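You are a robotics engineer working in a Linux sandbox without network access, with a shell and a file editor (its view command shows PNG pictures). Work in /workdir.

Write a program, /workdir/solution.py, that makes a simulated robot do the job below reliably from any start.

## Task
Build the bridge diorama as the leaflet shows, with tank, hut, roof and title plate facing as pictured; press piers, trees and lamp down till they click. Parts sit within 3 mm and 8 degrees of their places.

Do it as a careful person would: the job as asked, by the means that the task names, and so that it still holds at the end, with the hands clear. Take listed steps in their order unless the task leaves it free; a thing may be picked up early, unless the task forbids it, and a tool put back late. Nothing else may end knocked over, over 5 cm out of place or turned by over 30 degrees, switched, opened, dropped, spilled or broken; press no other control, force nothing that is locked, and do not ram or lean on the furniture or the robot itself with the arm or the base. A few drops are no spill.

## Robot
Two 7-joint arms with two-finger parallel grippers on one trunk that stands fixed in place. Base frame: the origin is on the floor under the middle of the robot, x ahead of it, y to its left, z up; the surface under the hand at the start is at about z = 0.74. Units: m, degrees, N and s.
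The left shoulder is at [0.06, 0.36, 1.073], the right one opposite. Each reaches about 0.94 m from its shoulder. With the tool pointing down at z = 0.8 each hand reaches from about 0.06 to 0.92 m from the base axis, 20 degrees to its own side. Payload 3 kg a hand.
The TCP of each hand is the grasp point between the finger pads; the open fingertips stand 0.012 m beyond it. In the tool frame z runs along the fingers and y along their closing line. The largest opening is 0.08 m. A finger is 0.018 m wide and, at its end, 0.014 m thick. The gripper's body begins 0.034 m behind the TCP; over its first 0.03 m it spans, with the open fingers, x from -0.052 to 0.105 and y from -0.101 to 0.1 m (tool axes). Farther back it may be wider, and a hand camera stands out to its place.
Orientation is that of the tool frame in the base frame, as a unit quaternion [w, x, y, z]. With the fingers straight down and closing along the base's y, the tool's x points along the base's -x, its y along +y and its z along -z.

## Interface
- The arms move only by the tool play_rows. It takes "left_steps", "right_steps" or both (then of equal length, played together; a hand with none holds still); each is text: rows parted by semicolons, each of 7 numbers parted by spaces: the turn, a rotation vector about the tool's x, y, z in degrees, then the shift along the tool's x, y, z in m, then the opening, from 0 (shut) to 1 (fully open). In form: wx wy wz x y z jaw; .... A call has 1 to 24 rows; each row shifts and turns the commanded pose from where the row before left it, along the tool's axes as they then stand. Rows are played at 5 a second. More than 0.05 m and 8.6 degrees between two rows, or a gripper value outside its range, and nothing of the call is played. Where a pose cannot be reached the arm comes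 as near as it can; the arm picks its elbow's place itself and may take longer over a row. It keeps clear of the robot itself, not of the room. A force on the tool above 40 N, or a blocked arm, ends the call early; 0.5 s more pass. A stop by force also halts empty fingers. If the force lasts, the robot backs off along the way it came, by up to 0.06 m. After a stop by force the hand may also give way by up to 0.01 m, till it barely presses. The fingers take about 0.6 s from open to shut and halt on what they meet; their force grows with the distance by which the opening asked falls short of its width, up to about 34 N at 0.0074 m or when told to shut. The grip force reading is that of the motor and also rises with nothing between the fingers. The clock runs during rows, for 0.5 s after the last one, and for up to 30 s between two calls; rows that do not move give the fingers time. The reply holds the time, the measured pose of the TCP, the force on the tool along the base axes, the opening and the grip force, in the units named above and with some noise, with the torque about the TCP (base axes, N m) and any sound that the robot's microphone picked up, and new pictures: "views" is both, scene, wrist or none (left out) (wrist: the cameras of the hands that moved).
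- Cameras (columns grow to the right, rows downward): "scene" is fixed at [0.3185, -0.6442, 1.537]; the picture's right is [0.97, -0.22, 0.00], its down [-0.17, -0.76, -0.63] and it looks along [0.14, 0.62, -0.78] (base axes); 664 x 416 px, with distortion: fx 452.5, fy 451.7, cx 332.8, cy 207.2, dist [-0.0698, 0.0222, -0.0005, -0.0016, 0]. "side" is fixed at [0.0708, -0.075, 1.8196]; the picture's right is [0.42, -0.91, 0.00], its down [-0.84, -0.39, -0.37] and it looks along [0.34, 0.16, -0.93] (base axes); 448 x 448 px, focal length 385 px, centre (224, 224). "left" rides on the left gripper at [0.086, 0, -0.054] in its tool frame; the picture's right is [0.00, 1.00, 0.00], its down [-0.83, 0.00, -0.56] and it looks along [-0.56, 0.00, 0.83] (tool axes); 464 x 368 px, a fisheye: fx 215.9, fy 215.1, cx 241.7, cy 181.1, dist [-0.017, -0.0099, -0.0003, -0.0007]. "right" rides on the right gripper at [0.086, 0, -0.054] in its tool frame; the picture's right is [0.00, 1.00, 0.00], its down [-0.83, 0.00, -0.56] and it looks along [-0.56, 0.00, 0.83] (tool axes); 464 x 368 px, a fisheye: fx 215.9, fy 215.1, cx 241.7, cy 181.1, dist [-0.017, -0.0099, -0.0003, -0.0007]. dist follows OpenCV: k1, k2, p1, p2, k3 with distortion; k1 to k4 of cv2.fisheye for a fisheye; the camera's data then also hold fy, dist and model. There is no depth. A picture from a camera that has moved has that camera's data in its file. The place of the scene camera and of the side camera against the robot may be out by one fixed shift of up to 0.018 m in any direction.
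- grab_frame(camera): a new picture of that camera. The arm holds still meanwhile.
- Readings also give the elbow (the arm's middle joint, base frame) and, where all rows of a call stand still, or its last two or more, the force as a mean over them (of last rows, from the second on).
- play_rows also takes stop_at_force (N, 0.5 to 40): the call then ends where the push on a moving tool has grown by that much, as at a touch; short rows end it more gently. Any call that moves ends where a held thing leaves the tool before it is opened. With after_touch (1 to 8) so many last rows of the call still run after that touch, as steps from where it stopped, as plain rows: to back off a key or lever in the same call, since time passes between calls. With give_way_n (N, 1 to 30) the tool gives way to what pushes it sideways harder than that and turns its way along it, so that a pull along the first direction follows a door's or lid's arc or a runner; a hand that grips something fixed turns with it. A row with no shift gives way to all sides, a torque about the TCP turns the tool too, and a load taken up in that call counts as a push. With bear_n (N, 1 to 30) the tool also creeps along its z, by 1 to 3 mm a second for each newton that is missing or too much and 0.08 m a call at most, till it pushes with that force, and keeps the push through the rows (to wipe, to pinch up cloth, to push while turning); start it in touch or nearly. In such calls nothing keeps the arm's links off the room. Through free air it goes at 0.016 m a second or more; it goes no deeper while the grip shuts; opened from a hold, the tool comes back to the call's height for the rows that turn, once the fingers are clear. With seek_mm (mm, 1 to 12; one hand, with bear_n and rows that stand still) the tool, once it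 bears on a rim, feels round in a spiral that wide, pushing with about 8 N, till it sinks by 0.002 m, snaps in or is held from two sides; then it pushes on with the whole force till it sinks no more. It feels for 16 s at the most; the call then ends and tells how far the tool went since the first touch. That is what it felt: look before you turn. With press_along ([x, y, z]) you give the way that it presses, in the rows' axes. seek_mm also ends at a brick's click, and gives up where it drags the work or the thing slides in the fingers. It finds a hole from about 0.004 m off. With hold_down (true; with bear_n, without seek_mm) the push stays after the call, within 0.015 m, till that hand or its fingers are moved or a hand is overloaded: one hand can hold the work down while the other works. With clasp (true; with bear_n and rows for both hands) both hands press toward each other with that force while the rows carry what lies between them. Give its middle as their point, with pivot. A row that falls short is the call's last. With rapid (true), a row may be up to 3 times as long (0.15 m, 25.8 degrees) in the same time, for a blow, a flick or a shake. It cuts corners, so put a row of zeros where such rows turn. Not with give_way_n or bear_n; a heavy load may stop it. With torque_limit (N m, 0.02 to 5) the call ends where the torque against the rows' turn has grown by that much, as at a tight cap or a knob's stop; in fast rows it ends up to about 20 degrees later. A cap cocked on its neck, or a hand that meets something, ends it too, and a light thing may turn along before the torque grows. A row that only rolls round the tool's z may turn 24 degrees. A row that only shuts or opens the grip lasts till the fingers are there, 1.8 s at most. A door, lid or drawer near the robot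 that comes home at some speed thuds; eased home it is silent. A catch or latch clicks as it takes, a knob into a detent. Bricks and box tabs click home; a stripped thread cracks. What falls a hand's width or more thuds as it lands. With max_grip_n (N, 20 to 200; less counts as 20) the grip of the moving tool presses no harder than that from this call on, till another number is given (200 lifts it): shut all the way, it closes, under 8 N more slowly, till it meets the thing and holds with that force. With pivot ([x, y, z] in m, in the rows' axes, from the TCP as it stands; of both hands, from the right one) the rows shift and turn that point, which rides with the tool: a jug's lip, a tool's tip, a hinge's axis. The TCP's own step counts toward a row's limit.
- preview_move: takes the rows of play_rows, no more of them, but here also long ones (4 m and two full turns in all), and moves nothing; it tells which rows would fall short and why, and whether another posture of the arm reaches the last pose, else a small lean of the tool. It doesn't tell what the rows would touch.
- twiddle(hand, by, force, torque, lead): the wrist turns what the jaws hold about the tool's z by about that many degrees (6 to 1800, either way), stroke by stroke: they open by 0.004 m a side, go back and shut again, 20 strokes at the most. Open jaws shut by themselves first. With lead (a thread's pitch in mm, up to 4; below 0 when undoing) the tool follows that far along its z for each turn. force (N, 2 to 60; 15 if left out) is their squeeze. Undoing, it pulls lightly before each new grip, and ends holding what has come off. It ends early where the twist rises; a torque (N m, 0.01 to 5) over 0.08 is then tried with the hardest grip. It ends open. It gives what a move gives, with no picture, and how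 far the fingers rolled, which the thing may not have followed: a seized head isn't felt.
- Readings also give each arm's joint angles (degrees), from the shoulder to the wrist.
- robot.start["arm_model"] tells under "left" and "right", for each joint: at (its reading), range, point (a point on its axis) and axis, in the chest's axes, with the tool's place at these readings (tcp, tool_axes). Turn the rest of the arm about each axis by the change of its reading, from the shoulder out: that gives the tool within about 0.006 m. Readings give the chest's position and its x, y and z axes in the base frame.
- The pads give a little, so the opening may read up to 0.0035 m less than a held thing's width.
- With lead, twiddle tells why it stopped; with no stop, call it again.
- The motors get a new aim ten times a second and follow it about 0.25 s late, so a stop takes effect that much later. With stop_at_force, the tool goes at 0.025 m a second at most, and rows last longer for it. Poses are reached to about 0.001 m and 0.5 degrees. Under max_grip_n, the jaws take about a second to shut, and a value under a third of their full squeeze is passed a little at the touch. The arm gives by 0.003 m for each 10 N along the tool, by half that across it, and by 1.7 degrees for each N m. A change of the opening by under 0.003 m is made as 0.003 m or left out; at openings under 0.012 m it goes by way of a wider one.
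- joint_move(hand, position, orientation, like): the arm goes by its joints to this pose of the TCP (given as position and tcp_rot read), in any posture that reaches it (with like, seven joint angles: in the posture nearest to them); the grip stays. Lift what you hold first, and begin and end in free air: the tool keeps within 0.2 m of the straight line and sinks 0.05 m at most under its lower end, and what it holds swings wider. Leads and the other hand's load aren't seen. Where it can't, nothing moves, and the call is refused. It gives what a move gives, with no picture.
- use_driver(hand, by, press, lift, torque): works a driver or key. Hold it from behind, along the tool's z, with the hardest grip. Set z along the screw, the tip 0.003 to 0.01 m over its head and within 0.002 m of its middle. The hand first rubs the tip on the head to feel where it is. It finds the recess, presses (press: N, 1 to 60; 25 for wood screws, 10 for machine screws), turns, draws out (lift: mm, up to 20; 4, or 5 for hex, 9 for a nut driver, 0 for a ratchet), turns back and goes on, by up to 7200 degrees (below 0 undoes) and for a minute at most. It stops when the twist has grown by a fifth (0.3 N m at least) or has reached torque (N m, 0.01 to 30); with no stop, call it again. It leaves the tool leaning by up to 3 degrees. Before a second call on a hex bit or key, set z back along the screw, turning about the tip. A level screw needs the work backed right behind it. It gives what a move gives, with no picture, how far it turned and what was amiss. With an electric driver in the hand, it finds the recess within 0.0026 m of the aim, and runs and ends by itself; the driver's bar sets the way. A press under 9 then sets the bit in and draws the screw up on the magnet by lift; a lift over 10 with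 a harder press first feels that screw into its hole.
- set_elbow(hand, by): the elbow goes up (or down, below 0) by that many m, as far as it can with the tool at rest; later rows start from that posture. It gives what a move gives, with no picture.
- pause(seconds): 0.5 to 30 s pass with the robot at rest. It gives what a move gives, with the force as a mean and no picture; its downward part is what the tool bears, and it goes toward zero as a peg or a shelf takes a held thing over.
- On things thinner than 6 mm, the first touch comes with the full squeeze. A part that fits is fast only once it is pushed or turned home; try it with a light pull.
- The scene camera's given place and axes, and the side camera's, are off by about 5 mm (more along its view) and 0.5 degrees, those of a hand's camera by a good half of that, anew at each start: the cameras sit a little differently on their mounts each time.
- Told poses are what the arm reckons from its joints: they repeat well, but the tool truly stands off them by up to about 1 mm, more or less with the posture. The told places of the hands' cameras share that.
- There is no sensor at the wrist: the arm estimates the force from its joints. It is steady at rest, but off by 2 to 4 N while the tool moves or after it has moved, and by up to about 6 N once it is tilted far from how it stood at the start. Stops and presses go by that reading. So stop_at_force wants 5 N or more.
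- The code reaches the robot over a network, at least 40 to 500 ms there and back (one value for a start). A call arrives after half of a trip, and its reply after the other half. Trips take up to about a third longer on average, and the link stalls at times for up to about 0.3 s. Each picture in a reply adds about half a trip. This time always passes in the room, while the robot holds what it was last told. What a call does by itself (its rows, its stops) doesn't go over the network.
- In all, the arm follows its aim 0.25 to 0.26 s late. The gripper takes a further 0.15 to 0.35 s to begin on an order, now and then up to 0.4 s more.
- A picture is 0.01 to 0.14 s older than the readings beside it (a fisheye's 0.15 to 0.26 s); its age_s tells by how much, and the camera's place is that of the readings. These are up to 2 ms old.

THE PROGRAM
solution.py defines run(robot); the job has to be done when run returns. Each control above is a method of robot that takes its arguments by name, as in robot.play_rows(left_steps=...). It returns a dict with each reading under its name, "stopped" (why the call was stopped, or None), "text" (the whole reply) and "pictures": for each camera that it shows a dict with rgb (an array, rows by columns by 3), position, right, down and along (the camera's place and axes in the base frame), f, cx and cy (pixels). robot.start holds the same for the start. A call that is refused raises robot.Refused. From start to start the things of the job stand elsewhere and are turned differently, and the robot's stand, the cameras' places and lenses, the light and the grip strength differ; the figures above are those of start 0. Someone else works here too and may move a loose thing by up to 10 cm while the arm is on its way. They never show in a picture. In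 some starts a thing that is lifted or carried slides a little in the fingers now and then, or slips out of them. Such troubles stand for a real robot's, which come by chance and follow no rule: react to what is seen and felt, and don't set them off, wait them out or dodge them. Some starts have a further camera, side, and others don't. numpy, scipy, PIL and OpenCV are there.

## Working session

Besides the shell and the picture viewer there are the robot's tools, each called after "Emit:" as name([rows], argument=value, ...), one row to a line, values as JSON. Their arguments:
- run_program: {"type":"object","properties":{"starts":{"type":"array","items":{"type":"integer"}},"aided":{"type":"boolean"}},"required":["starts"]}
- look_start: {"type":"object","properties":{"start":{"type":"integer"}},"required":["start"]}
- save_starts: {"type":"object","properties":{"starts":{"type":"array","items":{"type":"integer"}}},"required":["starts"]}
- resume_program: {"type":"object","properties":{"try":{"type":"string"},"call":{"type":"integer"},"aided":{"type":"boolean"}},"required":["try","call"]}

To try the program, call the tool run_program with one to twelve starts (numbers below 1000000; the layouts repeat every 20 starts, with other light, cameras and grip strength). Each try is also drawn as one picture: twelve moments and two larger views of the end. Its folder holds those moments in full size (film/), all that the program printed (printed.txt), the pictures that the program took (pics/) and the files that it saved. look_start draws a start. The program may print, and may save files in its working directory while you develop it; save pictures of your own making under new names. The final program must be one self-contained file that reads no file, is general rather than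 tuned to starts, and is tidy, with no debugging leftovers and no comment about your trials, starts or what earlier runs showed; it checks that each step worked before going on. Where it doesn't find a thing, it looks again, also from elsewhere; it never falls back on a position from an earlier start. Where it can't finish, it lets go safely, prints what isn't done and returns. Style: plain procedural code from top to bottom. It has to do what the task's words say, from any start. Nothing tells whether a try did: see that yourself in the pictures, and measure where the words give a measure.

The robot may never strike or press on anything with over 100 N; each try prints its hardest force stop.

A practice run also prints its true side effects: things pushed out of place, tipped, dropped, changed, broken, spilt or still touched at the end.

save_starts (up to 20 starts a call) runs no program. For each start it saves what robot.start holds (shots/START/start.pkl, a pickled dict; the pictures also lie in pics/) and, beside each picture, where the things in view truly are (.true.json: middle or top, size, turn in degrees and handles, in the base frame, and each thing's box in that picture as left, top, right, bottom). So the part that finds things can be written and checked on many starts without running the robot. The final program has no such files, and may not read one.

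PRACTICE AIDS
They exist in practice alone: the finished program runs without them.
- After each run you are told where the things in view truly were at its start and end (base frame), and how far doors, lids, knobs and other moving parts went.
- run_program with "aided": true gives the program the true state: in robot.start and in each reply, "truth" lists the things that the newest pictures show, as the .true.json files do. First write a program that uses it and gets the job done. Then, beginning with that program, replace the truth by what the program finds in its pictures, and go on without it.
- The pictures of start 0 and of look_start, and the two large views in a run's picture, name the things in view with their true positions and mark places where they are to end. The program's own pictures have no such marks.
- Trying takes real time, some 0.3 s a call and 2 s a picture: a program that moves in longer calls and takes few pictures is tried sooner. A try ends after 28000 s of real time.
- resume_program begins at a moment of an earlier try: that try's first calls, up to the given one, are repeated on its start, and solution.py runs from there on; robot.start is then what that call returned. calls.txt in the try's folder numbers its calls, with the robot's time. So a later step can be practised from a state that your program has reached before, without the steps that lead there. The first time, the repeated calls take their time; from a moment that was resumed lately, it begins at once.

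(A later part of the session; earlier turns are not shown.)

```bash
cd /workdir; cat src/40_arm.py src/45_look.py
```

```text
# ---------------------------------------------------------------- arm kinematics and clearance

POSTURE_WEIGHTS = np.array([0.3, 0.1, 1.0, 0.0, 0.5, 0.0, 0.0])
STRETCHED_ELBOW = math.radians(30)
PARKED = np.array([-0.3, -0.55, 0, 2.3, 0, 1.0, 0])
HAND_BALLS = np.array([(0, 0, -260, 60), (0, 0, -200, 60), (0, 0, -140, 60), (0, 0, -78, 56),
                       (0, 68, -72, 48), (0, -68, -72, 48), (0, -70, -140, 35),
                       (93, 0, -66, 24)]) * MM


def forward(hand, q):
    """Tool poses, joint places and joint axes for a batch of postures."""
    arm = arms[hand]
    R, t = np.tile(np.eye(3), (len(q), 1, 1)), np.zeros((len(q), 3))
    joints, axes = np.zeros((2, len(q), 7, 3))
    for i in range(7):
        joints[:, i], axes[:, i] = R @ arm.points[i] + t, R @ arm.axes[i]
        K = np.cross(np.eye(3), arm.axes[i])
        angle = (q[:, i] - arm.zero[i])[:, None, None]
        R = R @ (np.eye(3) + np.sin(angle) * K + (1 - np.cos(angle)) * (K @ K))
        t = joints[:, i] - R @ arm.points[i]
    T = np.tile(np.eye(4), (len(q), 1, 1))
    T[:, :3, :3], T[:, :3, 3] = R, t
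    return T @ arm.tool, joints, axes


def strain(hand, q):
    """How awkward postures are, and the slope of that."""
    low, high = arms[hand].limits
    near = np.maximum(0, q - high + 0.4) - np.maximum(0, low + 0.4 - q)
    return (POSTURE_WEIGHTS * q * q + 12 * near * near).sum(-1), 2 * POSTURE_WEIGHTS * q + 24 * near


def inverse(hand, targets, q, rounds=25, ease=0.0):
    """Postures near q that reach the targets, and their strain (infinite where none does)."""
    low, high = arms[hand].limits
    for k in range(rounds):
        T, joints, axes = forward(hand, q)
        error = np.c_[targets[:, :3, 3] - T[:, :3, 3], 0.3 * rotvec(targets[:, :3, :3] @ T[:, :3, :3].swapaxes(1, 2))]
        Jt = np.concatenate([np.cross(axes, T[:, None, :3, 3] - joints), 0.3 * axes], 2)
        J = Jt.swapaxes(1, 2)
        relief = np.clip(-ease * strain(hand, q)[1], -0.1, 0.1)[..., None] * (k < rounds - 6)
        step = relief + Jt @ np.linalg.solve(J @ Jt + 2e-4 * np.eye(6), error[..., None] - J @ relief)
        q = q + step[..., 0] * 0.4 / np.maximum(0.4, np.abs(step).max(1))
        if ease and k < rounds / 3:
            middle = (low[6] + high[6]) / 2
            q[:, 6] = middle + (q[:, 6] - middle + math.pi) % (2 * math.pi) - math.pi
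            q[:, :6] = np.clip(q[:, :6], low[:6] + 0.06, high[:6] - 0.06)
        else:
            q = np.clip(q, low + 0.06, high - 0.06)
    return q, np.where(np.linalg.norm(error, axis=1) < MM, strain(hand, q)[0], np.inf)


def postures(hand, targets):
    """The easiest posture for each target pose, and its strain."""
    targets = np.repeat(np.array(targets), 3, axis=0)
    offset = targets[:, :3, 3] - arms[hand].points[0]
    seeds = np.tile([[0, 0.3, 0, 2.2, roll, 0.7, 0] for roll in (-1, 0, 1)], (len(targets) // 3, 1))
    seeds[:, 0] = -SIDE[hand] * np.arctan2(offset[:, 1], offset[:, 0])
    q, cost = inverse(hand, targets, seeds, rounds=50, ease=0.08)
    best = cost.reshape(-1, 3).argmin(1) + np.arange(0, len(cost), 3)
    return q[best], cost[best]


def arm_balls(hand, q):
    """Centres and radii of balls: four up to the elbow, eight down to the flange, then on hand and load."""
    T, joints, axes = forward(hand, q)
    shoulder, bend, elbow, wrist = joints[:, [0, 2, 3, 4]].transpose(1, 0, 2)
    links = [shoulder - (0, 0, 0.27), shoulder - (0, 0, 0.14), shoulder, (shoulder + bend) / 2, elbow,
             (2 * elbow + wrist) / 3, (elbow + 2 * wrist) / 3, wrist + 0.05 * axes[:, 5],
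             wrist - 0.05 * axes[:, 5]]
    riders = np.r_[HAND_BALLS, [(0, side * (arms[hand].jaw * 0.04 + 0.011), -0.006, 0.024) for side in BOTH]]
    load = arms[hand].load
    if load:
        skin = SHAPES[load.kind].skin
        riders = np.r_[riders, [(*point, 0.006) for point in apply(inv(load.held), skin[::len(skin) // 40])]]
    riding = riders[:, :3] @ T[:, :3, :3].swapaxes(1, 2) + T[:, None, :3, 3]
    return (np.concatenate([np.stack(links, 1), riding], 1),
            np.r_[0.11, 0.1, 0.11, 0.09, 0.11, 0.1, 0.1, 0.075, 0.075, riders[:, 3]])


def other(hand):
    return HANDS[hand == "left"]


def obstacles(without=None):
    """Points on all that stands on the table."""
    return np.concatenate([world.clutter] + [apply(thing.pose, SHAPES[thing.kind].skin) for thing in
                                             world.things if thing is not without and not thing.hand])


def arm_clearance(hand, q, tree, in_transit=False, beside=PARKED):
    """Least room round an arm per posture, the other arm standing beside it; in transit also round the hand."""
    centres, radii = arm_balls(hand, q)
    own = np.linalg.norm(centres[:, 9:17, None] - centres[:, None, :4], axis=3) - radii[9:17, None] - radii[:4]
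    span = slice(4, None if in_transit else 12)
    room = np.minimum(tree.query(centres[:, span], distance_upper_bound=0.2)[0], centres[:, span, 2] - TABLE)
    walls = (np.array([world.back, world.left]) + 0.01 - centres[:, span, :2]).min(2)
    room = np.minimum(room, walls) - radii[span]
    theirs, their_radii = arm_balls(other(hand), np.atleast_2d(beside))
    between = np.linalg.norm(centres[:, 4:, None] - theirs[:, None], axis=3) - radii[4:, None] - their_radii
    return np.minimum.reduce([room.min(1), between.min((1, 2)) - 0.01, own.min((1, 2)) + 0.02])


# ---------------------------------------------------------------- moving

def tool_pose(hand):
    w, x, y, z = world.reading[hand + "_tcp_rot"]
    return frame(world.reading[hand + "_position"], Rotation.from_quat([x, y, z, w]).as_matrix())


def take_reading(reply):
    world.reading = reply
    for hand in HANDS:
        arms[hand].q = np.radians(reply[hand + "_joint angles"])


def take_reply(hand, reply):
    """Notes what a move has reported; returns why the arm stopped early, if it did."""
    take_reading(reply)
    world.heard += str(reply.get("heard", ""))
    if reply["stopped"]:
        arms[hand].aim = tool_pose(hand)
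        if arms[hand].load and "left the tool" in reply["stopped"]:
            raise Trouble(f"the {arms[hand].load.kind} has slipped out of the fingers")
    return reply["stopped"]


def play(hand, rows, **options):
    """Plays rows and follows the commanded pose; returns why the arm stopped early, if it did."""
    arm = arms[hand]
    for i in range(0, len(rows), 24):
        text = ";".join(" ".join(f"{v:.6f}" for v in (*np.degrees(row[3:]), *row[:3], arm.jaw))
                        for row in rows[i:i + 24])
        if take_reply(hand, world.robot.play_rows(**{hand + "_steps": text}, **options)):
            return world.reading["stopped"]
        for row in rows[i:i + 24]:
            arm.aim = arm.aim @ twist(row)
    return None


def glide(hand, *targets, step=0.03, rest=1, **options):
    """Moves the tool along straight lines through the targets."""
    rows, at = [], arms[hand].aim
    for target in targets:
        way, spin = target[:3, 3] - at[:3, 3], rotvec(inv(at) @ target)
        count = int(max(np.linalg.norm(way) / step, np.linalg.norm(spin) / 0.13)) + 1
        for _ in range(count):
            rows.append(np.r_[at[:3, :3].T @ way, spin] / count)
            at = at @ twist(rows[-1])
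    return play(hand, rows + [np.zeros(6)] * rest, **options)


def set_jaws(hand, millimetres):
    arms[hand].jaw = min(1.0, millimetres / 80)
    play(hand, [np.zeros(6)])


def swing(hand, q, target):
    """One move by the joints; a move that the robot refuses is tried in two halves."""
    arm = arms[hand]
    x, y, z, w = Rotation.from_matrix(target[:3, :3]).as_quat().tolist()
    try:
        reply = world.robot.joint_move(hand=hand, position=target[:3, 3].tolist(),
                                       orientation=[w, x, y, z], like=np.degrees(q).tolist())
    except world.robot.Refused as refusal:
        if np.abs(q - arm.q).max() < 0.4:
            raise Trouble(f"the {hand} arm refuses a move: {refusal}")
        half = (q + arm.q) / 2
        swing(hand, half, forward(hand, half[None])[0][0])
        return swing(hand, q, target)
    arm.aim = target
    if take_reply(hand, reply) or apart(tool_pose(hand), target)[0] > 5:
        arm.aim = tool_pose(hand)
        raise Trouble(f"the {hand} arm was stopped on its way")


def route(hand, goal, beside=PARKED):
    """Postures that lead the arm to the goal posture with room to spare, or None."""
    start, tree = arms[hand].q, cKDTree(obstacles())
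    low, high = arms[hand].limits

    def raised(q, height):
        lifted, cost = inverse(hand, shift(0, 0, height) @ forward(hand, q[None])[0], q[None])
        leaned = q - np.array([0, 1, 0, 0.3, 0, -0.7, 0]) * height / 450
        return lifted[0] if np.isfinite(cost[0]) else np.clip(leaned, low + 0.06, high - 0.06)

    def free(i, j):
        count = int(np.abs(stops[j] - stops[i]).max() / 0.06) + 3
        growth = np.linspace(0, 0.004 * count, count)
        wanted = np.minimum(0.03, np.minimum(room[i] + growth, room[j] + growth[::-1])) - 0.003
        return (arm_clearance(hand, np.linspace(stops[i], stops[j], count), tree, True, beside) > wanted).all()

    stops = np.array([start, goal])
    room = np.minimum(0.03, arm_clearance(hand, stops, tree, True, beside))
    room -= 0.3 * np.abs(room) + 0.002
    if free(0, 1):
        return [goal]
    stops = np.array([start, goal] + [raised(q, height) for height in (50, 110, 200, 320)
                                      for q in (start, goal, (start + goal) / 2)])
    stops = np.r_[stops, np.clip(stops[8:] + np.random.default_rng(0).normal(0, 0.4, (6, 6, 7)),
                                 low + 0.1, high - 0.1).reshape(-1, 7)]
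    room = np.r_[room, [0.03] * (len(stops) - 2)]
    legs = 0.6 + np.linalg.norm((stops[:, None] - stops) * (1, 1, 1, 1, 0.6, 0.6, 0.3), axis=2)
    cramped = 2 + np.flatnonzero(arm_clearance(hand, stops[2:], tree, True, beside) < 0.03)
    legs[cramped] = legs[:, cramped] = legs[0, 1] = legs[1, 0] = np.inf
    proven = set()
    while True:
        lengths, toward_goal = dijkstra(legs, indices=1, return_predecessors=True)
        if np.isinf(lengths[0]):
            return None
        way = [0]
        while way[-1] != 1:
            way.append(toward_goal[way[-1]])
        for i, j in zip(way, way[1:]):
            if (i, j) not in proven and not free(i, j):
                legs[i, j] = legs[j, i] = np.inf
                break
            proven.add((i, j))
        else:
            return list(stops[way[1:]])


def follow_route(hand, q, target):
    way = route(hand, q, arms[other(hand)].q)
    if way is None:
        raise Trouble(f"the {hand} arm has no free way")
    for via in way[:-1]:
        swing(hand, via, forward(hand, via[None])[0][0])
    swing(hand, q, target)


def park(hand):
    """Folds an arm up on its own side, out of the other's way."""
    if not arms[hand].parked:
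        q = np.r_[PARKED[:6], arms[hand].q[6].clip(-2.5, 1.0)]
        follow_route(hand, q, forward(hand, q[None])[0][0])
        arms[hand].parked = True


def travel(hand, q, target):
    """Takes the tool to a pose in free air, in the posture q."""
    park(other(hand))
    arms[hand].parked = False
    follow_route(hand, q, target)


def set_up(robot):
    start = robot.start
    world.robot, world.heard, world.things = robot, "", []
    for hand in HANDS:
        model, chest = start["arm_model"][hand], np.array(start["chest position"])
        axes = Rotation.from_matrix(np.array(model["tool_axes"]).T).as_matrix()
        arms[hand] = Record(zero=np.radians(model["at"]), limits=np.radians(model["range"]).T,
                            points=model["point"] + chest, axes=unit(model["axis"]),
                            tool=frame(model["tcp"] + chest, axes), jaw=1.0, load=None, parked=False)
        arms[hand].limits[0, 3] = STRETCHED_ELBOW
    take_reading(start)
    for hand in HANDS:
        arm, picture = arms[hand], start["pictures"][hand]
        arm.aim = tool_pose(hand)
        arm.mount = arm.told_mount = inv(arm.aim) @ told_camera(picture)

# ---------------------------------------------------------------- looking

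SWEEP_HEIGHT = 1.06
SWEEP = [(0.42, 0.42, 30), (0.7, 0.42, 10), (0.7, 0.1, 10), (0.42, 0.1, 30)]
SEEN_FROM_AFAR = 0.28
SEEN_FROM_NEAR = 0.38


def snapshot(hand):
    play(hand, [np.zeros(6)])
    view = make_view(hand, world.robot.grab_frame(camera=hand)["pictures"][hand])
    load = arms[hand].load
    if load:
        load.pose = view.tool @ inv(load.held)
    return view


def look_from(hands, poses):
    """A picture from the easiest of these tool poses, or None if none can be reached."""
    tree, choices = cKDTree(obstacles()), []
    for hand in hands if poses else []:
        q, cost = postures(hand, poses)
        cost = cost + 0.5 * np.abs(q - arms[hand].q).max(1) + 1.5 * arms[hand].parked
        free = np.isfinite(cost) & (arm_clearance(hand, q, tree, True) > 0.015)
        choices += [(cost[i], hand, q[i], poses[i]) for i in np.flatnonzero(free)]
    for _, hand, q, pose in sorted(choices, key=lambda choice: choice[0])[:4]:
        if route(hand, q):
            travel(hand, q, pose)
            return snapshot(hand)
    return None


def look_at(point, bearings, slants, distance, hands=HANDS):
    """A picture of a point from one of these bearings and slants, past the leaflet."""
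    poses = []
    for bearing, slant, tilt in product(bearings, slants, (26, 40)):
        axes = turn("z", bearing + 180) @ turn("y", tilt - slant) @ DOWN
        toward_eye = apply(turn("z", bearing) @ turn("y", slant), (0, 0, 1))
        line = apply(inv(world.leaflet.pose), point + np.outer(np.linspace(0, distance, 12), toward_eye))
        if outside(SHAPES["leaflet"], line).min() > 0.01:
            poses.append(frame(point + distance * toward_eye - apply(axes, arms["left"].mount[:3, 3])) @ axes)
    return look_from(hands, poses)


def sweep(offset=0):
    """Pictures of the whole table from above, by both hands."""
    views = [look_from([hand], [frame((x - offset, (y + offset) * SIDE[hand], SWEEP_HEIGHT + extra))
                                @ turn("y", pitch) @ DOWN for extra in (0, 0.05)])
             for hand in HANDS for x, y, pitch in SWEEP]
    return [view for view in views if view]


def find(kind, views, *where):
    """Adds a thing of this kind to the known ones if the views show one that is not known yet."""
    thing = Record(kind=kind, name=len(world.things), hand=None, seat=None, lost=False, clicked=False, handled=False,
                   sure=kind not in LOOKALIKES)
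    ranked = search(thing, views, *where)
    if ranked and ranked[0][0] > SEEN_FROM_AFAR:
        thing.pose = ranked[0][1]
        world.things.append(thing)
        return thing
    return None


def survey():
    """Finds the table, the base, the leaflet and the parts, and calibrates the cameras on the base."""
    world.back, world.left, world.base, world.leaflet = 1.3, 0.64, None, None
    world.clutter = level_grid(0.55, 1.3, -0.8, 0.8, 0.02, SWEEP_HEIGHT - 0.055).reshape(-1, 3)
    for hand in HANDS:
        glide(hand, frame((0, 0, max(0, SWEEP_HEIGHT - arms[hand].aim[2, 3]))) @ arms[hand].aim)
    views, offsets = [], [0, -0.1, 0.08]
    while offsets and not world.leaflet:
        views += sweep(offsets.pop(0))
        balance_white(views)
        measure_table(views)
        world.base = world.base or find("base", views)
        world.leaflet = world.base and find("leaflet", views, middle_of(world.base), 0.55)
    if not world.leaflet:
        raise Trouble("the base and its leaflet are not to be seen")
    map_clutter(views)
    near = [look_at(middle_of(world.base), (bearing - 20, bearing, bearing + 20), (15, 26, 35), 0.25, [hand])
            for hand in HANDS[::-1] for bearing in (60, 150, 210, 300)]
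    near = [view for view in near if view]
    calibrate(world.base, near)
    views += near
    missing = sorted((kind for kind, *_ in STEPS), key=list(LOOKS).index)
    while True:
        missing = [kind for kind in missing if not find(kind, views)]
        if not missing or not offsets:
            break
        views += sweep(offsets.pop(0))
    map_clutter(views)


def follow_base(views):
    """Fits the base afresh, as the arm sees it from here; what sits on it goes along."""
    base, before = world.base, world.base.pose
    if refine(base, views) < 0.2:
        ranked = search(base, views, middle_of(base))
        base.pose = ranked[0][1] if ranked and ranked[0][0] > SEEN_FROM_AFAR else before
    for part in world.things:
        if part.seat is not None:
            part.pose = base.pose @ part.seat
    if np.max(apart(before, base.pose)) > 8:
        raise Trouble("the base has been moved")


def spot_again(part, views):
    """Finds a part at its last place or on the table near by; tells whether the views show it."""
    found = rank(part, [part.pose], views) + search(part, views, middle_of(part), 0.16)[:3]
    quality, pose = max(found, key=lambda entry: entry[0] - 0.05 * (mismatch(part.kind, entry[1], part.pose) > 10))
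    if quality > SEEN_FROM_NEAR:
        part.sure = part.kind not in LOOKALIKES or (part.sure and mismatch(part.kind, pose, part.pose) < 10)
        part.pose = pose
    return quality > SEEN_FROM_NEAR


def check_neighbours(part, view):
    """Follows the loose parts near by that are no longer where they were."""
    for thing in world.things:
        if (thing is not part and thing.kind not in FIXTURES and thing.seat is None and not thing.lost
                and np.linalg.norm(middle_of(thing) - view.tool[:3, 3]) < 0.22
                and in_sight(thing, view) > 0.8 and agreement(thing, [view]) < 0.4):
            spot_again(thing, [view])


def look_round(point, views, slants, distance):
    """Adds a picture of a point from a side that the views have not had yet."""
    taken = [unit((camera(view)[:3, 3] - point)[:2]) for view in views]
    bearings = [bearing for bearing in range(0, 360, 20)
                if all(side @ turn("z", bearing)[:2, 0] < 0.5 for side in taken)]
    view = look_at(point, bearings, slants, distance)
    views += [view] if view else []
    return view


def all_round(point, views, count, distance):
    """The views, filled up to a number with pictures of a point from other sides."""
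    while len(views) < count and look_round(point, views, (30, 42), distance):
        pass
    return views


def make_sure(part, views):
    """Looks at a part from more sides until it is clear which way it faces."""
    while not part.sure and not settle_facing(part, views) and len(views) < 4:
        if not look_round(middle_of(part), views, (50, 60), 0.16):
            break
    part.sure = True


def examine(part, point):
    """Looks at a place from several sides; tells whether the part lies there, in whatever way."""
    views = all_round(np.r_[point[:2], TABLE + 0.01], [], 4, 0.24)
    found = search(part, views, point, 0.2)[:1] if views else []
    found = [(quality + 0.05, pose) for quality, pose in found] + (search_fallen(part, views, point) if len(views) > 1 else [])
    quality, pose = max(found, key=lambda entry: entry[0], default=(0, None))
    if quality > SEEN_FROM_NEAR:
        part.pose, part.lost, part.sure = pose, False, part.kind not in LOOKALIKES
        make_sure(part, views[:3])
    return quality > SEEN_FROM_NEAR


def hunt(part):
    """Looks for a part that is not where it was: there, on the base, then over the whole table."""
    if not (examine(part, middle_of(part)) or examine(part, middle_of(world.base))
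            or any(examine(part, place) for place in likely_places(part, sweep())[:4])):
        raise Trouble(f"a {part.kind} is not to be seen")


def look_over():
    """Pictures of the diorama from all sides."""
    views = all_round(middle_of(world.base), [], 4, 0.24)
    follow_base(views)
    return views


def sits_right(part, views):
    """Measures whether a part is at its seat; if not, it counts as loose or lost."""
    seated = part.pose
    met = refine(part, views, ANY_WAY)
    settle_facing(part, views)
    distance, angle = apart(seated, part.pose)
    if met > 0.15 and distance < 2.2 and angle < 5:
        part.pose = seated
    else:
        part.seat, part.lost = None, met < 0.3
    return part.seat is not None


def is_seated(part, hand):
    """Checks a part that a hand has just left: by one picture, and in doubt from more sides."""
    views = [snapshot(hand)]
    follow_base(views)
    guess = Record(**vars(part))
    if refine(guess, views) > 0.3 and mismatch(part.kind, guess.pose, part.pose) < 1.3:
        return True
    follow_base(all_round(middle_of(part), views, 3, 0.18))
    return sits_right(part, views)
```

```bash
cd /workdir; cat src/50_plan.py
```

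```text
# ---------------------------------------------------------------- planning

HOVER, STRAIGHT, PARTED = 70, 30, 130
LEAST_ROOM = 0.8 * MM
WAY = np.array([0, 8, 18, STRAIGHT, 40, 55, HOVER])
HAND = make_shape([("robot", corners) for corners in (
    prism("y", -102, 102, [(x * s, z) for s in BOTH for x, z in ((20, -34), (32, -50), (32, -105))]),
    box(-54, 0, -20, 20, -90, -42),
    prism("y", -14, 14, [(75, -60), (93, -47), (111, -73), (94, -85)]),
    prism("y", -14, 14, [(25, -85), (80, -66), (94, -85), (25, -105)]))], 8)
FINGER = make_shape([("robot", prism("x", -9, 9, [(0, 12), (14, 12), (16, -6), (0, -6)])),
                     ("robot", prism("x", -11, 11, [(5, -6), (16, -6), (25, -22), (25, -36), (5, -36)]))], 5)
ACROSS = turn("z", 90)


def grips(tips, width, opening, way=UPRIGHT, leans=(0, -15, 15, -30, 30), final=True):
    """Grasps that reach down to the points (mm) with the fingertips, leaning about the closing line."""
    found = []
    for tip, lean, flip in product(tips, leans, (0, 180)):
        height = 12 * math.cos(math.radians(lean)) + 9 * abs(math.sin(math.radians(lean)))
        found.append(Record(pose=shift(*tip) @ way @ shift(z=height) @ turn("y", lean) @ turn("z", flip) @ DOWN,
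                            width=width, opening=opening, final=final, cost=final * (lean / 27) ** 2))
    return found


def tilted_grips(tips, width, opening, leans):
    """Grasps in which a lying part can be stood up."""
    return grips(tips, width, opening, leans=[-lean for lean in leans], final=False)


GRASPS = {
    "pier": grips([(0, 0, 9)], 20, 32, ACROSS) + tilted_grips([(-6.9, -36.3, 19.3), (-6.9, 36.3, 19.3)], 15, 30, [60]),
    "deck": grips([(0, 0, 2)], 56, 68),
    "tank": grips([(-15, 0, 6)], 50, 62),
    "truss": grips([(-28, 0, 28.2), (28, 0, 28.2)], 5, 16),
    "plate": grips([(0, 0, 6)], 76, 80, ACROSS),
    "hut": grips([(0, 0, 14)], 36, 48) + grips([(0, 0, 14)], 36, 48, ACROSS),
    "roof": grips([(0, 0, 4)], 42, 54, ACROSS),
    "tree": grips([(0, 0, 42)], 26, 44) + tilted_grips([(-4, 0, 36.4)], 26, 44, [50, 60]),
    "lamp": grips([(0, 0, 32)], 4, 32) + tilted_grips([(-9, 0, 29.2)], 4, 32, [47])
    + tilted_grips([(-9, 0, 27)], 4, 32, [60]),
}
# Points (mm) round which a part can be pinched to get it out of an awkward place or attitude.
PINCHES = {
    "pier": [(0, y, 10) for y in (-36, -15, 15, 36)], "deck": [(x, 0, 5) for x in (-55, 0, 55)],
    "tank": [(-45, 0, 12), (-18, 0, 14), (12, 0, 12)], "plate": [(x, 0, 5) for x in (-26, 0, 26)],
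    "truss": [(x, 0, z) for x in (-42, 0, 42) for z in (4, 30)], "hut": [(0, 0, 9), (0, 0, 25)],
    "roof": [(0, 0, 9)], "tree": [(0, 0, 44)], "lamp": [(0, 0, 10), (0, 0, 36)],
}


def table_room(tool, grasp):
    tips = np.array(box(-9, 9, -grasp.opening / 2 - 14, grasp.opening / 2 + 14, 0, 12)) * MM
    return min(apply(tool, tips)[:, 2].min() + 3 * MM, apply(tool, HAND.vertices)[:, 2].min()) - TABLE


def hand_room(tool, grasp, points, offsets):
    """Room round the hand at a grasp, shifted by each of the offsets; the fingers need less than the body."""
    local = apply(inv(tool), points[np.linalg.norm(points - apply(tool, (0.02, 0, -0.05)), axis=1) < 0.2])
    local = (local - (offsets @ tool[:3, :3])[:, None]).reshape(-1, 3)
    body = outside(HAND, local[local[:, 2] < -0.02]).min(initial=0.02)
    local = local[(local[:, 2] < 0.03) & (np.abs(local[:, 0]) < 0.03)]
    local[:, 1] = np.abs(local[:, 1])
    local[:, 1] -= np.clip(local[:, 1] - 0.007, grasp.width * MM / 2, grasp.opening * MM / 2)
    return min(body - 1.5 * MM, outside(FINGER, local).min(initial=0.02))


def pinches(kind, pose, crooked):
    """Grasps from many sides on a part in any pose; crooked ones also meet its faces at an angle."""
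    shape, found = SHAPES[kind], []
    closings = [pose[:3, i] for i in range(3)]
    if SYMMETRY.get(kind, 1) > 2:
        closings = [unit(np.cross(pose[:3, 2], (1e-6, 0, 1))), pose[:3, 2]]
    skews, rolls = ((0, -20, 20, -40, 40), (0, -14, 14)) if crooked else ([0], [0])
    for point, closing in product(PINCHES[kind], [line for line in closings if abs(line[2]) < 0.7]):
        level = unit(np.cross(closing, (0, 0, 1)))
        centre = frame(apply(pose, np.array(point) * MM), np.array([level, closing, np.cross(level, closing)]).T)
        for skew, roll, lean, flip, back in product(skews, rolls, (0, -22, 22, -42, 42), (0, 180), (0, 8)):
            tool = centre @ turn("z", skew) @ turn("x", roll) @ turn("y", lean) @ turn("z", flip) @ DOWN
            local = apply(inv(tool) @ pose, shape.skin) / MM
            between = local[(np.abs(local[:, 0]) < 11) & (local[:, 2] < 13), 1]
            grasp = Record(width=np.ptp(between), opening=min(80, np.ptp(between) + 12), final=False)
            tool = tool @ shift(y=(between.min() + between.max()) / 2)
            back = max(back, (4.2 - table_room(tool, grasp) / MM) / -tool[2, 2])
            grasp.pose = inv(pose) @ tool @ shift(z=-back)
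            grasp.cost = (skew / 25) ** 2 + (roll / 12) ** 2 + back / 10 + 20 * math.dist(point * np.array(MM), shape.middle)
            if grasp.width < 77 and back < 11 and outside(HAND, apply(inv(grasp.pose), shape.skin)).min() > 2 * MM:
                found.append(grasp)
    return found


def visits(part, poses, holds, swerve=0):
    """The ways to bring a hand with a grasp to a part in one of these poses, best first.

    The empty hand comes and goes along its fingers, the laden hand upright. With a swerve (mm) the outer
    part of both ways bends away from the shoulder."""
    points = obstacles(part)
    tree, found = cKDTree(points), []
    for hand in HANDS:
        tries = [(pose, grasp) for holder, grasp in holds if holder == hand for pose in poses
                 if table_room(pose @ grasp.pose, grasp) > 4 * MM]
        if not tries:
            continue
        tools = np.array([pose @ grasp.pose for pose, grasp in tries])
        outward = unit((tools[:, :3, 3] - arms[hand].points[0]) * (1, 1, 0))
        bend = outward[:, None] * (np.maximum(0, WAY - STRAIGHT) * swerve / (HOVER - STRAIGHT))[:, None]
        behind, above = (bend - tools[:, None, :3, 2] * WAY[:, None]) * MM, (bend + np.outer(WAY, (0, 0, 1))) * MM
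        q, cost = postures(hand, tools)
        arm_room, hovers = arm_clearance(hand, q, tree), []
        for offsets in (behind, above):
            hover = tools.copy()
            hover[:, :3, 3] += offsets[:, -1]
            q_hover, cost_hover = inverse(hand, hover, q, 14, 0.03)
            cost, arm_room = np.maximum(cost, cost_hover), np.minimum(arm_room, arm_clearance(hand, q_hover, tree))
            hovers.append(list(zip(q_hover, hover)))
        for i in np.flatnonzero(np.isfinite(cost) & (arm_room > 0.01)):
            pose, grasp = tries[i]
            room = hand_room(tools[i], grasp, points, np.r_[behind[i], above[i]])
            if swerve:
                carried = apply(pose, SHAPES[part.kind].skin[::3]) + above[i, WAY > STRAIGHT, None]
                room = min(room, tree.query(carried, distance_upper_bound=0.02)[0].min() - 3 * MM)
            if room > LEAST_ROOM:
                line_of_sight = np.linspace((tools[i] @ arms[hand].mount)[:3, 3], apply(pose, SHAPES[part.kind].middle), 20)
                hidden = tree.query(line_of_sight[:15])[0].min() < 4 * MM
                crowding = 3 * math.exp(-room / 0.0025) + max(0, 1 - arm_room[i] / 0.04)
                found.append(Record(hand=hand, grasp=grasp, pose=pose, behind=hovers[0][i], above=hovers[1][i],
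                                    cost=cost[i] + crowding + 2 * hidden + swerve / 50))
    return sorted(found, key=lambda visit: visit.cost + visit.grasp.cost)


def ways_to_pick(part, poses, grasps):
    """The visits that take up a part with one of these grasps; for a held part, the hold that it is in."""
    if part.hand:
        return [Record(hand=part.hand, grasp=part.grasp, cost=0)]
    holds = list(product(HANDS, grasps))
    return visits(part, poses, holds) or visits(part, poses, holds, swerve=60)


def cheapest(moves):
    """The best of some moves, each being its cost, its first visit and its second."""
    return min(moves, key=lambda move: move[0], default=(np.inf, None, None))


def pairs(firsts, seconds):
    """The moves that begin with one of the first visits and end with one of the second."""
    return [(first.cost + second.cost + first.grasp.cost, first, second) for first in firsts for second in seconds
            if first.hand == second.hand and first.grasp is second.grasp]


def best_holds(found, count=4):
    """Hands and grasps of each hand's best visits."""
    return [(hand, grasp) for hand in HANDS for grasp in
            list({id(visit.grasp): visit.grasp for visit in found if visit.hand == hand}.values())[:count]]


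def free_spots(part, hands):
    """Free places on the table to put a part down, those first that suit these hands."""
    radius = SHAPES[part.kind].radius
    spots = level_grid(world.front + radius + 0.025, world.back - 0.2, -0.5, world.left - 0.15, 0.015).reshape(-1, 3)
    room = cKDTree(obstacles(part)[:, :2]).query(spots[:, :2])[0] - radius
    cost = 0.3 * np.linalg.norm(spots - middle_of(part), axis=1) - 3 * np.minimum(room, 0.08)
    for hand in hands:
        cost += 6 * (np.linalg.norm((spots - arms[hand].points[0])[:, :2], axis=1) - 0.5) ** 2
    cost[room < 0.015] = np.inf
    while np.isfinite(cost.min()):
        spot = spots[cost.argmin()]
        cost[np.linalg.norm(spots - spot, axis=1) < 0.06] = np.inf
        yield spot


def room_round(part, pose):
    """How far a part in this pose would be from all else on the table."""
    return cKDTree(obstacles(part)).query(apply(pose, SHAPES[part.kind].skin))[0].min()


def can_rest(kind, attitude, grasp):
    """Whether a part can be put on the table in this attitude and grasp."""
    return table_room(resting(kind, attitude, 0, 0) @ grasp.pose, grasp) > 4 * MM


def relay(part, attitude, picks, next_holds, further_cost=lambda visit: 0):
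    """The best move to a free place, in this attitude, from which one of the next holds can be taken."""
    picks, moves = [visit for visit in picks if can_rest(part.kind, attitude, visit.grasp)], []
    spots = free_spots(part, [picks[0].hand, next_holds[0][0]]) if picks and next_holds else []
    for tried, spot in enumerate(spots):
        if tried >= (3 if cheapest(moves)[0] < np.inf else 25):
            break
        lays = [resting(part.kind, turn("z", yaw) @ attitude, *spot[:2]) for yaw in range(0, 360, 30)]
        onward = visits(part, [pose for lay in lays for pose in variants(part.kind, lay)[:1 if attitude is UPRIGHT else None]], next_holds)
        for cost, pick_up, put in pairs(picks, visits(part, lays, best_holds(picks))):
            alike = variants(part.kind, put.pose)
            cost += min([visit.cost + further_cost(visit) for visit in onward
                         if np.abs(alike - visit.pose).max((1, 2)).min() < 1e-4], default=np.inf)
            moves.append((cost, pick_up, put))
    return cheapest(moves)


def hand_points(grasp):
    """Points on the hand and its fingers in a grasp, in the part's axes."""
    finger = np.concatenate([FINGER.skin + (0, span * MM / 2, 0) for span in (grasp.width, grasp.opening)])
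    return apply(grasp.pose, np.r_[HAND.skin, finger, finger * (1, -1, 1)])


def meeting(part, picks):
    """The best move that passes a part to the other hand in mid-air, into a grasp in which it can be stood up."""
    takes = pinches(part.kind, on_table(0, 0), False)
    tree, moves = cKDTree(obstacles(part)), []
    for pick_up in picks[:40]:
        giver, given, taker = pick_up.hand, pick_up.grasp, other(pick_up.hand)
        points, apart_enough = hand_points(given), []
        for take in takes:
            parting = np.r_[np.outer(WAY, -take.pose[:3, 2]), np.outer(WAY, given.pose[:3, 2])] * MM
            room = hand_room(take.pose, take, points, parting)
            apart_enough += [(take.cost - 100 * room, take)] * int(room > 5 * MM)
        for cost, take in sorted(apart_enough, key=lambda entry: entry[0])[:2]:
            poses = [frame((x, 0.05 * SIDE[giver], TABLE + 0.26)) @ turn("z", yaw * SIDE[taker]) @ turn("y", -pitch)
                     @ turn("z", roll) @ DOWN @ inv(given.pose) for x, yaw, pitch, roll in
                     product([max(0.45, world.front + 0.12)], (50, 90), (20, 50, 80), range(0, 360, 30))]
            q, giving = postures(giver, poses @ given.pose)
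            q_take, taking = postures(taker, poses @ take.pose)
            waits = poses @ take.pose @ shift(z=-PARTED)
            q_wait, waiting = inverse(taker, waits, q_take, 14, 0.03)
            q_left, leaving = inverse(giver, poses @ given.pose @ shift(z=-PARTED), q, 14, 0.03)
            room = np.minimum(arm_clearance(taker, q_wait, tree, True, q), arm_clearance(giver, q_left, tree, True, q_take))
            costs = np.maximum(giving, leaving) + np.maximum(taking, waiting) + np.where(room > 0.01, 0.03 / room, np.inf)
            i = costs.argmin()
            moves.append((costs[i] + cost + pick_up.cost + given.cost, pick_up,
                          Record(hand=giver, above=(q[i], poses[i] @ given.pose), pose=poses[i],
                                 taker=Record(hand=taker, grasp=take, behind=(q_wait[i], waits[i])))))
        if sum(move[0] < np.inf for move in moves) > 4:
            break
    return cheapest(moves)


def plan_move(part, goal):
    """What a part's next move is to end with, and its two visits."""
    kind, grasps = part.kind, GRASPS[part.kind]
    finals = visits(part, variants(kind, goal), [hold for hold in product(HANDS, grasps) if hold[1].final])
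    picks = ways_to_pick(part, variants(kind, part.pose), grasps)

    def stand(picks):
        return relay(part, UPRIGHT, picks, best_holds(finals), lambda visit: cheapest(pairs([visit], finals))[0] - visit.cost)

    direct = cheapest(pairs(picks, finals))
    detour = stand(picks) if direct[0] > 4 else direct
    if min(direct[0], detour[0]) < np.inf:
        return ("insert", *direct[1:]) if direct[0] < detour[0] + 2 else ("lay", *detour[1:])
    for crooked in (False, True) if finals else ():
        picks = ways_to_pick(part, [part.pose], pinches(kind, part.pose, crooked))
        detour = stand(picks)
        for rest in USUAL_RESTS.get(kind, [])[1:] if picks and detour[0] == np.inf else []:
            lying = min(variants(kind, rest), key=lambda attitude: (attitude @ picks[0].grasp.pose)[2, 2])
            detour = relay(part, lying, picks, [hold for hold in product(HANDS, grasps) if can_rest(kind, UPRIGHT, hold[1])])
        if detour[0] < np.inf:
            return "lay", *detour[1:]
        detour = meeting(part, picks)
        if detour[0] < np.inf:
            return "pass", *detour[1:]
    return None, None, None
```

```bash
cd /workdir; cat src/60_handle.py src/70_job.py dev/debug.py
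```

```text
# ---------------------------------------------------------------- handling

NEAR = 14
MOST_PUSH = 35
# A part that stops higher than this (mm) over its seat stands on a rim.
ENTERED = {"pier": 3.2, "tree": 4, "lamp": 4, "tank": 1.6}
# Where to try a part next (mm), along the camera's line of sight and across it.
TAPS = sorted(product(np.arange(-3, 4) * 0.9, np.arange(-2, 3) * 0.8), key=lambda tap: math.hypot(tap[0], 1.3 * tap[1]))[:23]


def gap(hand):
    return world.reading[hand + "_finger_gap"] / MM


def push(hand):
    return world.reading[hand + "_contact_force"][2]


def nearest_variant(kind, pose, like):
    return min(variants(kind, pose), key=lambda variant: apart(variant, like)[1])


def check_grip(part):
    if gap(part.hand) < 1:
        raise Trouble(f"the {part.kind} is not in the fingers")


def distrust_grasp(part):
    """Makes a held part go by way of the table, where it is taken afresh."""
    part.grasp = Record(**{**vars(part.grasp), "final": False})


def let_go(part):
    hand = part.hand
    part.pose = tool_pose(hand) @ inv(part.held)
    part.hand = arms[hand].load = None
    set_jaws(hand, part.grasp.opening)


def close_on(part, hand, grasp, tool):
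    """Takes the open fingers the last way to a part and shuts them on it."""
    glide(hand, tool @ shift(z=-STRAIGHT), rest=0)
    if glide(hand, tool, stop_at_force=12) and apart(tool_pose(hand), tool)[0] > 2:
        raise Trouble(f"the fingers met something beside the {part.kind}")
    set_jaws(hand, 0)
    if not max(1, 0.6 * grasp.width - 5) < gap(hand) < grasp.width + 4:
        set_jaws(hand, grasp.opening)
        raise Trouble(f"the fingers did not close on the {part.kind}")


def take_up(part, hand, grasp):
    part.hand, part.grasp, part.held, part.seat, arms[hand].load = hand, grasp, grasp.pose, None, part


def pick(part, visit):
    """Finds a part afresh from above it and lifts it; False if it lies too differently for this visit."""
    hand, grasp = visit.hand, visit.grasp
    travel(hand, *visit.behind)
    set_jaws(hand, grasp.opening)
    views = [snapshot(hand)]
    check_neighbours(part, views[0])
    if not spot_again(part, views):
        part.lost = True
        raise Trouble(f"the {part.kind} is not where it was")
    make_sure(part, views)
    pose = nearest_variant(part.kind, part.pose, visit.pose)
    tool = pose @ grasp.pose
    way_in = -np.outer(WAY[WAY <= STRAIGHT], tool[:3, 2]) * MM
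    if len(views) > 1 or max(apart(pose, visit.pose)) > 8 or hand_room(tool, grasp, obstacles(part), way_in) < 0:
        return False
    close_on(part, hand, grasp, tool)
    take_up(part, hand, grasp)
    if glide(hand, shift(z=STRAIGHT) @ tool, pose @ inv(visit.pose) @ visit.above[1]):
        raise Trouble(f"the {part.kind} is caught")
    check_grip(part)
    return True


def look_at_load(part):
    """A picture by which the held part's place in the fingers is measured."""
    part.held = part.grasp.pose
    view = snapshot(part.hand)
    check_grip(part)
    level = unit(np.cross(view.tool[:3, 1], (0, 0, 1)))
    refine(part, [view], IN_FINGERS, np.array([level, np.cross((0, 0, 1), level), (0, 0, 1)]).T)
    part.held = inv(part.pose) @ view.tool
    return view


def withdraw(part):
    """Lets a part go and takes the hand away along its fingers."""
    hand = part.hand
    let_go(part)
    glide(hand, arms[hand].aim @ shift(z=-STRAIGHT), arms[hand].aim @ shift(z=-HOVER))


def lay(part, visit):
    """Puts the held part down on the table."""
    hand = visit.hand
    travel(hand, *visit.above)
    check_neighbours(part, look_at_load(part))
    if not visits(part, [visit.pose], [(hand, visit.grasp)]) or room_round(part, visit.pose) < 3 * MM:
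        raise Trouble(f"the place for the {part.kind} is no longer free")
    tool = visit.pose @ part.held
    glide(hand, shift(z=STRAIGHT) @ tool, rest=0)
    if glide(hand, shift(z=4) @ tool, rest=0, stop_at_force=10) and apart(tool_pose(hand), tool)[0] > 12:
        world.clutter = np.r_[world.clutter, apply(visit.pose, SHAPES[part.kind].skin)]
        raise Trouble(f"something is in the {part.kind}'s way")
    glide(hand, shift(z=-1.5) @ tool, step=0.002, stop_at_force=8)
    withdraw(part)
    part.pose = visit.pose


def hand_over(part, visit):
    """Passes the held part to the other hand."""
    giver, taker, opening = visit.hand, visit.taker, part.grasp.opening
    travel(giver, *visit.above)
    look_at_load(part)
    arms[taker.hand].parked = False
    set_jaws(taker.hand, taker.grasp.opening)
    follow_route(taker.hand, *taker.behind)
    check_grip(part)
    close_on(part, taker.hand, taker.grasp, part.pose @ taker.grasp.pose)
    arms[giver].load = None
    take_up(part, taker.hand, taker.grasp)
    set_jaws(giver, opening)
    glide(giver, arms[giver].aim @ shift(z=-STRAIGHT), arms[giver].aim @ shift(z=-PARTED))
    check_grip(part)


def line_up(part, seat, tap=(0, 0)):
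    """Holds a part just over its seat, as one picture shows the two."""
    view = look_at_load(part)
    follow_base([view])
    across = unit(view.tool[:3, 1] * (1, 1, 0))
    aside = frame((tap[0] * np.cross(across, (0, 0, 1)) + tap[1] * across + (0, 0, NEAR)) * MM)
    tool = aside @ world.base.pose @ seat @ part.held
    if glide(part.hand, tool @ inv(view.tool) @ arms[part.hand].aim, stop_at_force=10):
        raise Trouble(f"something is in the {part.kind}'s way")


def height_over(part, seat):
    return (inv(world.base.pose @ seat) @ tool_pose(part.hand) @ inv(part.held))[2, 3] / MM


def press(hand, unloaded):
    """Presses down harder and harder until there is a click; tells whether there was."""
    for _ in range(9):
        if "snap" in world.heard or push(hand) - unloaded > MOST_PUSH - 2:
            break
        glide(hand, shift(z=-min(2.5, (MOST_PUSH - push(hand) + unloaded) / 2.6)) @ arms[hand].aim, rest=2)
    return "snap" in world.heard


def press_on_top(part, hand):
    """Presses a seated part down with the shut fingertips; tells whether it clicks."""
    top = apply(part.pose, (0, 0, 20 * MM if part.kind == "pier" else SHAPES[part.kind].vertices[:, 2].max()))
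    tool = frame(top, arms[hand].aim[:3, :3]) @ shift(z=-12)
    set_jaws(hand, 0)
    glide(hand, shift(z=NEAR) @ tool)
    unloaded = push(hand)
    glide(hand, shift(z=-3) @ tool, step=0.002, stop_at_force=8)
    clicked = press(hand, unloaded)
    glide(hand, shift(z=HOVER - 20) @ tool)
    return clicked


def insert(part, seat, visit):
    """Lowers the held part into its seat, feeling for it by light taps, and presses it home if it clicks."""
    hand = visit.hand
    travel(hand, *visit.above)
    seat = nearest_variant(part.kind, seat, inv(world.base.pose) @ visit.pose)
    line_up(part, seat)
    for tap in TAPS:
        line_up(part, seat, tap)
        world.heard, unloaded, over = "", push(hand), arms[hand].aim
        glide(hand, shift(z=-NEAR - 3) @ over, step=0.002, stop_at_force=8)
        if height_over(part, seat) < ENTERED.get(part.kind, 1.8) or "snap" in world.heard:
            break
        glide(hand, over)
    else:
        distrust_grasp(part)
        raise Trouble(f"the {part.kind} does not go into its place")
    part.clicked = part.kind in CLICKING and press(hand, unloaded)
    if push(hand) - unloaded > 6:
        glide(hand, shift(z=(push(hand) - unloaded - 4) / 2.6) @ arms[hand].aim)
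    withdraw(part)
    part.seat, part.pose = seat, world.base.pose @ seat


def recover():
    """Brings the working hand up into free air, and notes a part that it has lost."""
    for hand in sorted(HANDS, key=lambda hand: bool(arms[hand].load)):
        arm, part = arms[hand], arms[hand].load
        if part:
            arm.load = None
            play(hand, [np.zeros(6)] * 3)
            arm.load = part
            if gap(hand) < 1:
                let_go(part)
                part.lost = True
        if not arm.parked and not arm.load and not arms[other(hand)].parked:
            glide(hand, arm.aim @ shift(z=-HOVER))
        if not arm.parked and arm.aim[2, 3] < TABLE + 0.11:
            back = shift(z=STRAIGHT) @ arm.aim if arm.load else arm.aim @ shift(z=-STRAIGHT)
            glide(hand, back, shift(z=HOVER - STRAIGHT) @ back)

# ---------------------------------------------------------------- the job

def next_move(kind, seat):
    """The part to work on for a seat and its next move; a part that has not been seen yet is looked for again."""
    goal = world.base.pose @ seat
    loose = [thing for thing in world.things if thing.kind == kind and thing.seat is None]
    loose = loose or [thing for thing in [find(kind, sweep())] if thing]
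    for part in sorted(loose, key=lambda thing: (not thing.hand, not thing.lost, -thing.handled,
                                                 math.dist(middle_of(thing), goal[:3, 3]))):
        if part.lost:
            hunt(part)
        move = plan_move(part, goal)
        if move[0]:
            return part, *move
        if part.hand:
            break
    return None, None, None, None


def fill_seat(kind, seat):
    """Moves a part, in as many moves as it takes, until it sits at a seat; returns it if it does."""
    for _ in range(16):
        try:
            part, ending, pick_up, put = next_move(kind, seat)
            if not part:
                print(f"No hand can bring a {kind} to its place.")
                break
            part.handled = True
            if not part.hand and not pick(part, pick_up):
                continue
            if ending == "pass":
                hand_over(part, put)
            elif ending == "lay":
                lay(part, put)
            else:
                insert(part, seat, put)
                if kind in CLICKING and not part.clicked:
                    part.clicked = press_on_top(part, put.hand)
                if part.clicked or is_seated(part, put.hand):
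                    return part
                raise Trouble(f"the {kind} does not sit right")
        except Trouble as trouble:
            print(f"Trying again: {trouble}.")
            recover()
    return None


def build(fitted):
    """Goes through the leaflet's steps, looks the work over and does again what is amiss."""
    for _ in range(3):
        for number, (kind, *place) in enumerate(STEPS):
            fitted[number] = fitted[number] or fill_seat(kind, shift(*place))
            if not fitted[number]:
                return
        views = look_over()
        for number, part in enumerate(fitted):
            if not part.clicked and not sits_right(part, views):
                fitted[number] = None
        if all(fitted):
            return


def clear_hands():
    """Puts down what a hand still holds and folds both arms away."""
    for hand in HANDS:
        part = arms[hand].load
        if part:
            attitude = min((variant for rest in USUAL_RESTS.get(part.kind, []) + SIDES + [UPRIGHT]
                            for variant in variants(part.kind, rest)), key=lambda rest: (rest @ part.grasp.pose)[2, 2])
            for spot in free_spots(part, [hand]):
                lays = [resting(part.kind, turn("z", yaw) @ attitude, *spot[:2]) for yaw in range(0, 360, 30)]
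                puts = visits(part, lays, [(hand, part.grasp)])
                if puts:
                    lay(part, puts[0])
                    break
    for hand in HANDS:
        park(hand)


def run(robot):
    set_up(robot)
    fitted = [None] * len(STEPS)
    for stage in (lambda: (survey(), build(fitted)), clear_hands):
        try:
            stage()
        except Trouble as trouble:
            print(f"Stopped: {trouble}.")
    undone = [kind for part, (kind, *_) in zip(fitted, STEPS) if not part]
    undone += [f"the click of a {part.kind}" for part in fitted if part and part.kind in CLICKING and not part.clicked]
    print("Not done: " + ", ".join(undone) if undone else "The diorama is built.")

# ================================================================ DEBUG (development only)
import pickle as _pk, time as _tm, traceback as _tb, copy as _cp
np.set_printoptions(precision=1, suppress=True, linewidth=200)
_D = Record(n=0, truth=[], now=[], log=[], depth=0, calls=0)
def _kind(x):
    n = x['name'].split()[-1]; n = {'model': 'tank'}.get(n, n)
    if x['name'] == 'diorama leaflet': return 'leaflet'
    return n if n in SHAPES and n != 'leaflet' else None
def _err(t):
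    c = [x for x in _D.truth if _kind(x) == t.kind]
    if not c: return '(no truth)'
    m = middle_of(t); x = min(c, key=lambda x: np.linalg.norm(np.array(x['centre']) - m))
    tilt = math.degrees(math.acos(np.clip(t.pose[2, 2], -1, 1)))
    yaw = math.degrees(math.atan2(t.pose[1, 0], t.pose[0, 0])); n = 360 / SYMMETRY.get(t.kind, 1)
    dy = f"yaw {(yaw - x['yaw'] + n / 2) % n - n / 2:.1f}" if tilt < 45 and n > 40 else ''
    return f"est-true {(m - x['centre']) / MM} {dy} tilt {tilt:.1f}/{x['tilt']}"
def _seat(t):
    c = [x for x in _D.truth if _kind(x) == t.kind]; b = [x for x in _D.truth if _kind(x) == 'base']
    if not c or not b: return ''
    x = min(c, key=lambda x: np.linalg.norm(np.array(x['centre']) - middle_of(t))); b = b[0]
    p = apply(inv(on_table(*b['centre'][:2], b['yaw'])), x['centre']) / MM
    return f"TRUE on base {p[:2]} foot {(x['foot_top_z'][0] - TABLE) / MM:.1f} mid {p[2]:.1f} yaw {(x['yaw'] - b['yaw'] + 180) % 360 - 180:.1f} tilt {x['tilt']}"
_F = open('log.txt', 'w')
_print = print
def print(*a):
    _print(*a, file=_F, flush=True); _print(*a) if not str(a[0]).startswith('[') else None
def _say(*a): print(f"[{_D.calls} {world.reading['time']:.0f}s p{_D.n}]", *a)
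class _Spy:
    def __init__(s, r): s.r = r; s.start = r.start; s.Refused = r.Refused
    def __getattr__(s, name):
        def call(**k):
            _D.calls += 1
            try: r = getattr(s.r, name)(**k)
            except s.Refused as e: _say('  REFUSED', name, e); raise
            t = r.get('truth', []); _D.now = t['things'] if isinstance(t, dict) else t
            if name == 'grab_frame':
                t = r.get('truth', []); _D.truth = t['things'] if isinstance(t, dict) else t; _D.n += 1
                p = dict(r['pictures'][k['camera']]); p['rgb'] = cv2.imencode('.png', p['rgb'])[1]
                _D.log.append(dict(hand=k['camera'], pic=p, truth=_D.truth, call=_D.calls, stack=[f.name for f in _tb.extract_stack()][-7:-2],
                                   reading={a: b for a, b in world.reading.items() if a not in ('pictures', 'text', 'truth', 'arm_model')},
                                   things=[_cp.deepcopy(vars(t)) for t in world.things]))
            if (r.get('stopped') and 'as much as was asked' not in r['stopped']) or r.get('heard', 'snap') != 'snap': _say('  ', name, 'stopped:', r.get('stopped'), 'heard:', r.get('heard'))
            if 'seek_mm' in k: _say('  SEEK', r['text'].split('chest axes')[-1][-260:].replace('\n', ' '))
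            return r
        return call
def _wrap(name, after):
    f = globals()[name]
    def g(*a, **k):
        t = _tm.process_time(); r = f(*a, **k); after(r, _tm.process_time() - t, *a, **k); return r
    globals()[name] = g
def _vis(v): return f"{v.hand[0]} {v.cost:.1f}" + (f" w{v.grasp.width} tilt{math.degrees(math.acos(min(1, -(v.pose @ v.grasp.pose)[2, 2]))):.0f} at {v.pose[:2, 3] / MM}" if hasattr(v, 'pose') else ' held')
def _sv(r, t):
    _say(f'survey cpu {t:.0f}', [x.kind for x in world.things], {h: ((inv(arms[h].told_mount) @ arms[h].mount)[:3, 3] / MM) for h in HANDS})
_wrap('survey', _sv)
_wrap('plan_move', lambda r, t, p, g: _say(f'PLAN {p.kind} cpu {t:.1f}:', r[0], *([_vis(r[1]), f'gcost {r[1].grasp.cost:.1f}', '>', _vis(r[2]) if r[0] != 'pass' else ''] if r[0] else [])))
_wrap('spot_again', lambda r, t, p, v: _say(f'  spot {p.kind} {r} cpu {t:.1f}', _err(p)))
_wrap('settle_facing', lambda r, t, p, v: _say(f'  facing {r}', _err(p)) if p.kind in LOOKALIKES else None)
_wrap('pick', lambda r, t, p, v: _say(f'  pick {r} gap {gap(v.hand):.1f}'))
_wrap('look_at_load', lambda v, t, p: _say(f'  load gap {v.gap:.1f} slid {(p.pose[:3, 3] - (v.tool @ inv(p.grasp.pose))[:3, 3]) / MM}', _err(p)))
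_wrap('follow_base', lambda r, t, v: _say('    base', _err(world.base)))
def _tap(r, t, p, s):
    c = [x for x in _D.now if _kind(x) == p.kind]; b = [x for x in _D.now if _kind(x) == 'base']; o = ''
    if c and b:
        x = min(c, key=lambda x: np.linalg.norm(np.array(x['centre']) - apply(world.base.pose @ s, SHAPES[p.kind].middle))); b = b[0]
        B = on_table(*b['centre'][:2], b['yaw']); e = (apply(inv(B), x['centre']) - apply(s, SHAPES[p.kind].middle)) / MM
        ty = unit(tool_pose(p.hand)[:3, 1] * (1, 1, 0)); w = B[:3, :3] @ e
        o = f"TRUE off base-axes {e} tap-axes [{w @ np.cross(ty, (0, 0, 1)):.1f} {w @ ty:.1f}] yaw {(x['yaw'] - b['yaw'] + 45) % 90 - 45:.1f} tilt {x['tilt']}"
    _say(f'    TAP {p.kind} height {r:.1f} F', np.array(world.reading[p.hand + '_contact_force']), o)
_wrap('height_over', _tap)
_wrap('press', lambda r, t, h, u: _say(f'    press {r} F {push(h) - u:.1f} (unloaded {u})'))
_wrap('sits_right', lambda r, t, p, v: _say(f'  SITS {p.kind} {r}', _err(p), _seat(p)))
_wrap('is_seated', lambda r, t, p, h: _say(f'  SEATED {p.kind} {r}', _seat(p)))
_wrap('examine', lambda r, t, p, at: _say(f'  examined {p.kind} {r} cpu {t:.0f} at {at[:2] / MM}', _err(p)))
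_wrap('hand_over', lambda r, t, p, v: _say(f'  handed over, gap {gap(p.hand):.1f}'))
_run = run
def run(robot):
    try: _run(_Spy(robot))
    except Exception: print(_tb.format_exc())
    _say('END cpu', round(_tm.process_time()))
    _pk.dump(dict(log=_D.log, start={k: v for k, v in robot.start.items() if k != 'pictures'}, pics=robot.start['pictures'],
                  arms={h: dict(mount=arms[h].mount, white=getattr(arms[h], 'white', None)) for h in HANDS},
                  world={k: getattr(world, k, None) for k in ('front', 'back', 'left', 'right', 'clutter')}), open('dbg.pkl', 'wb'))
```

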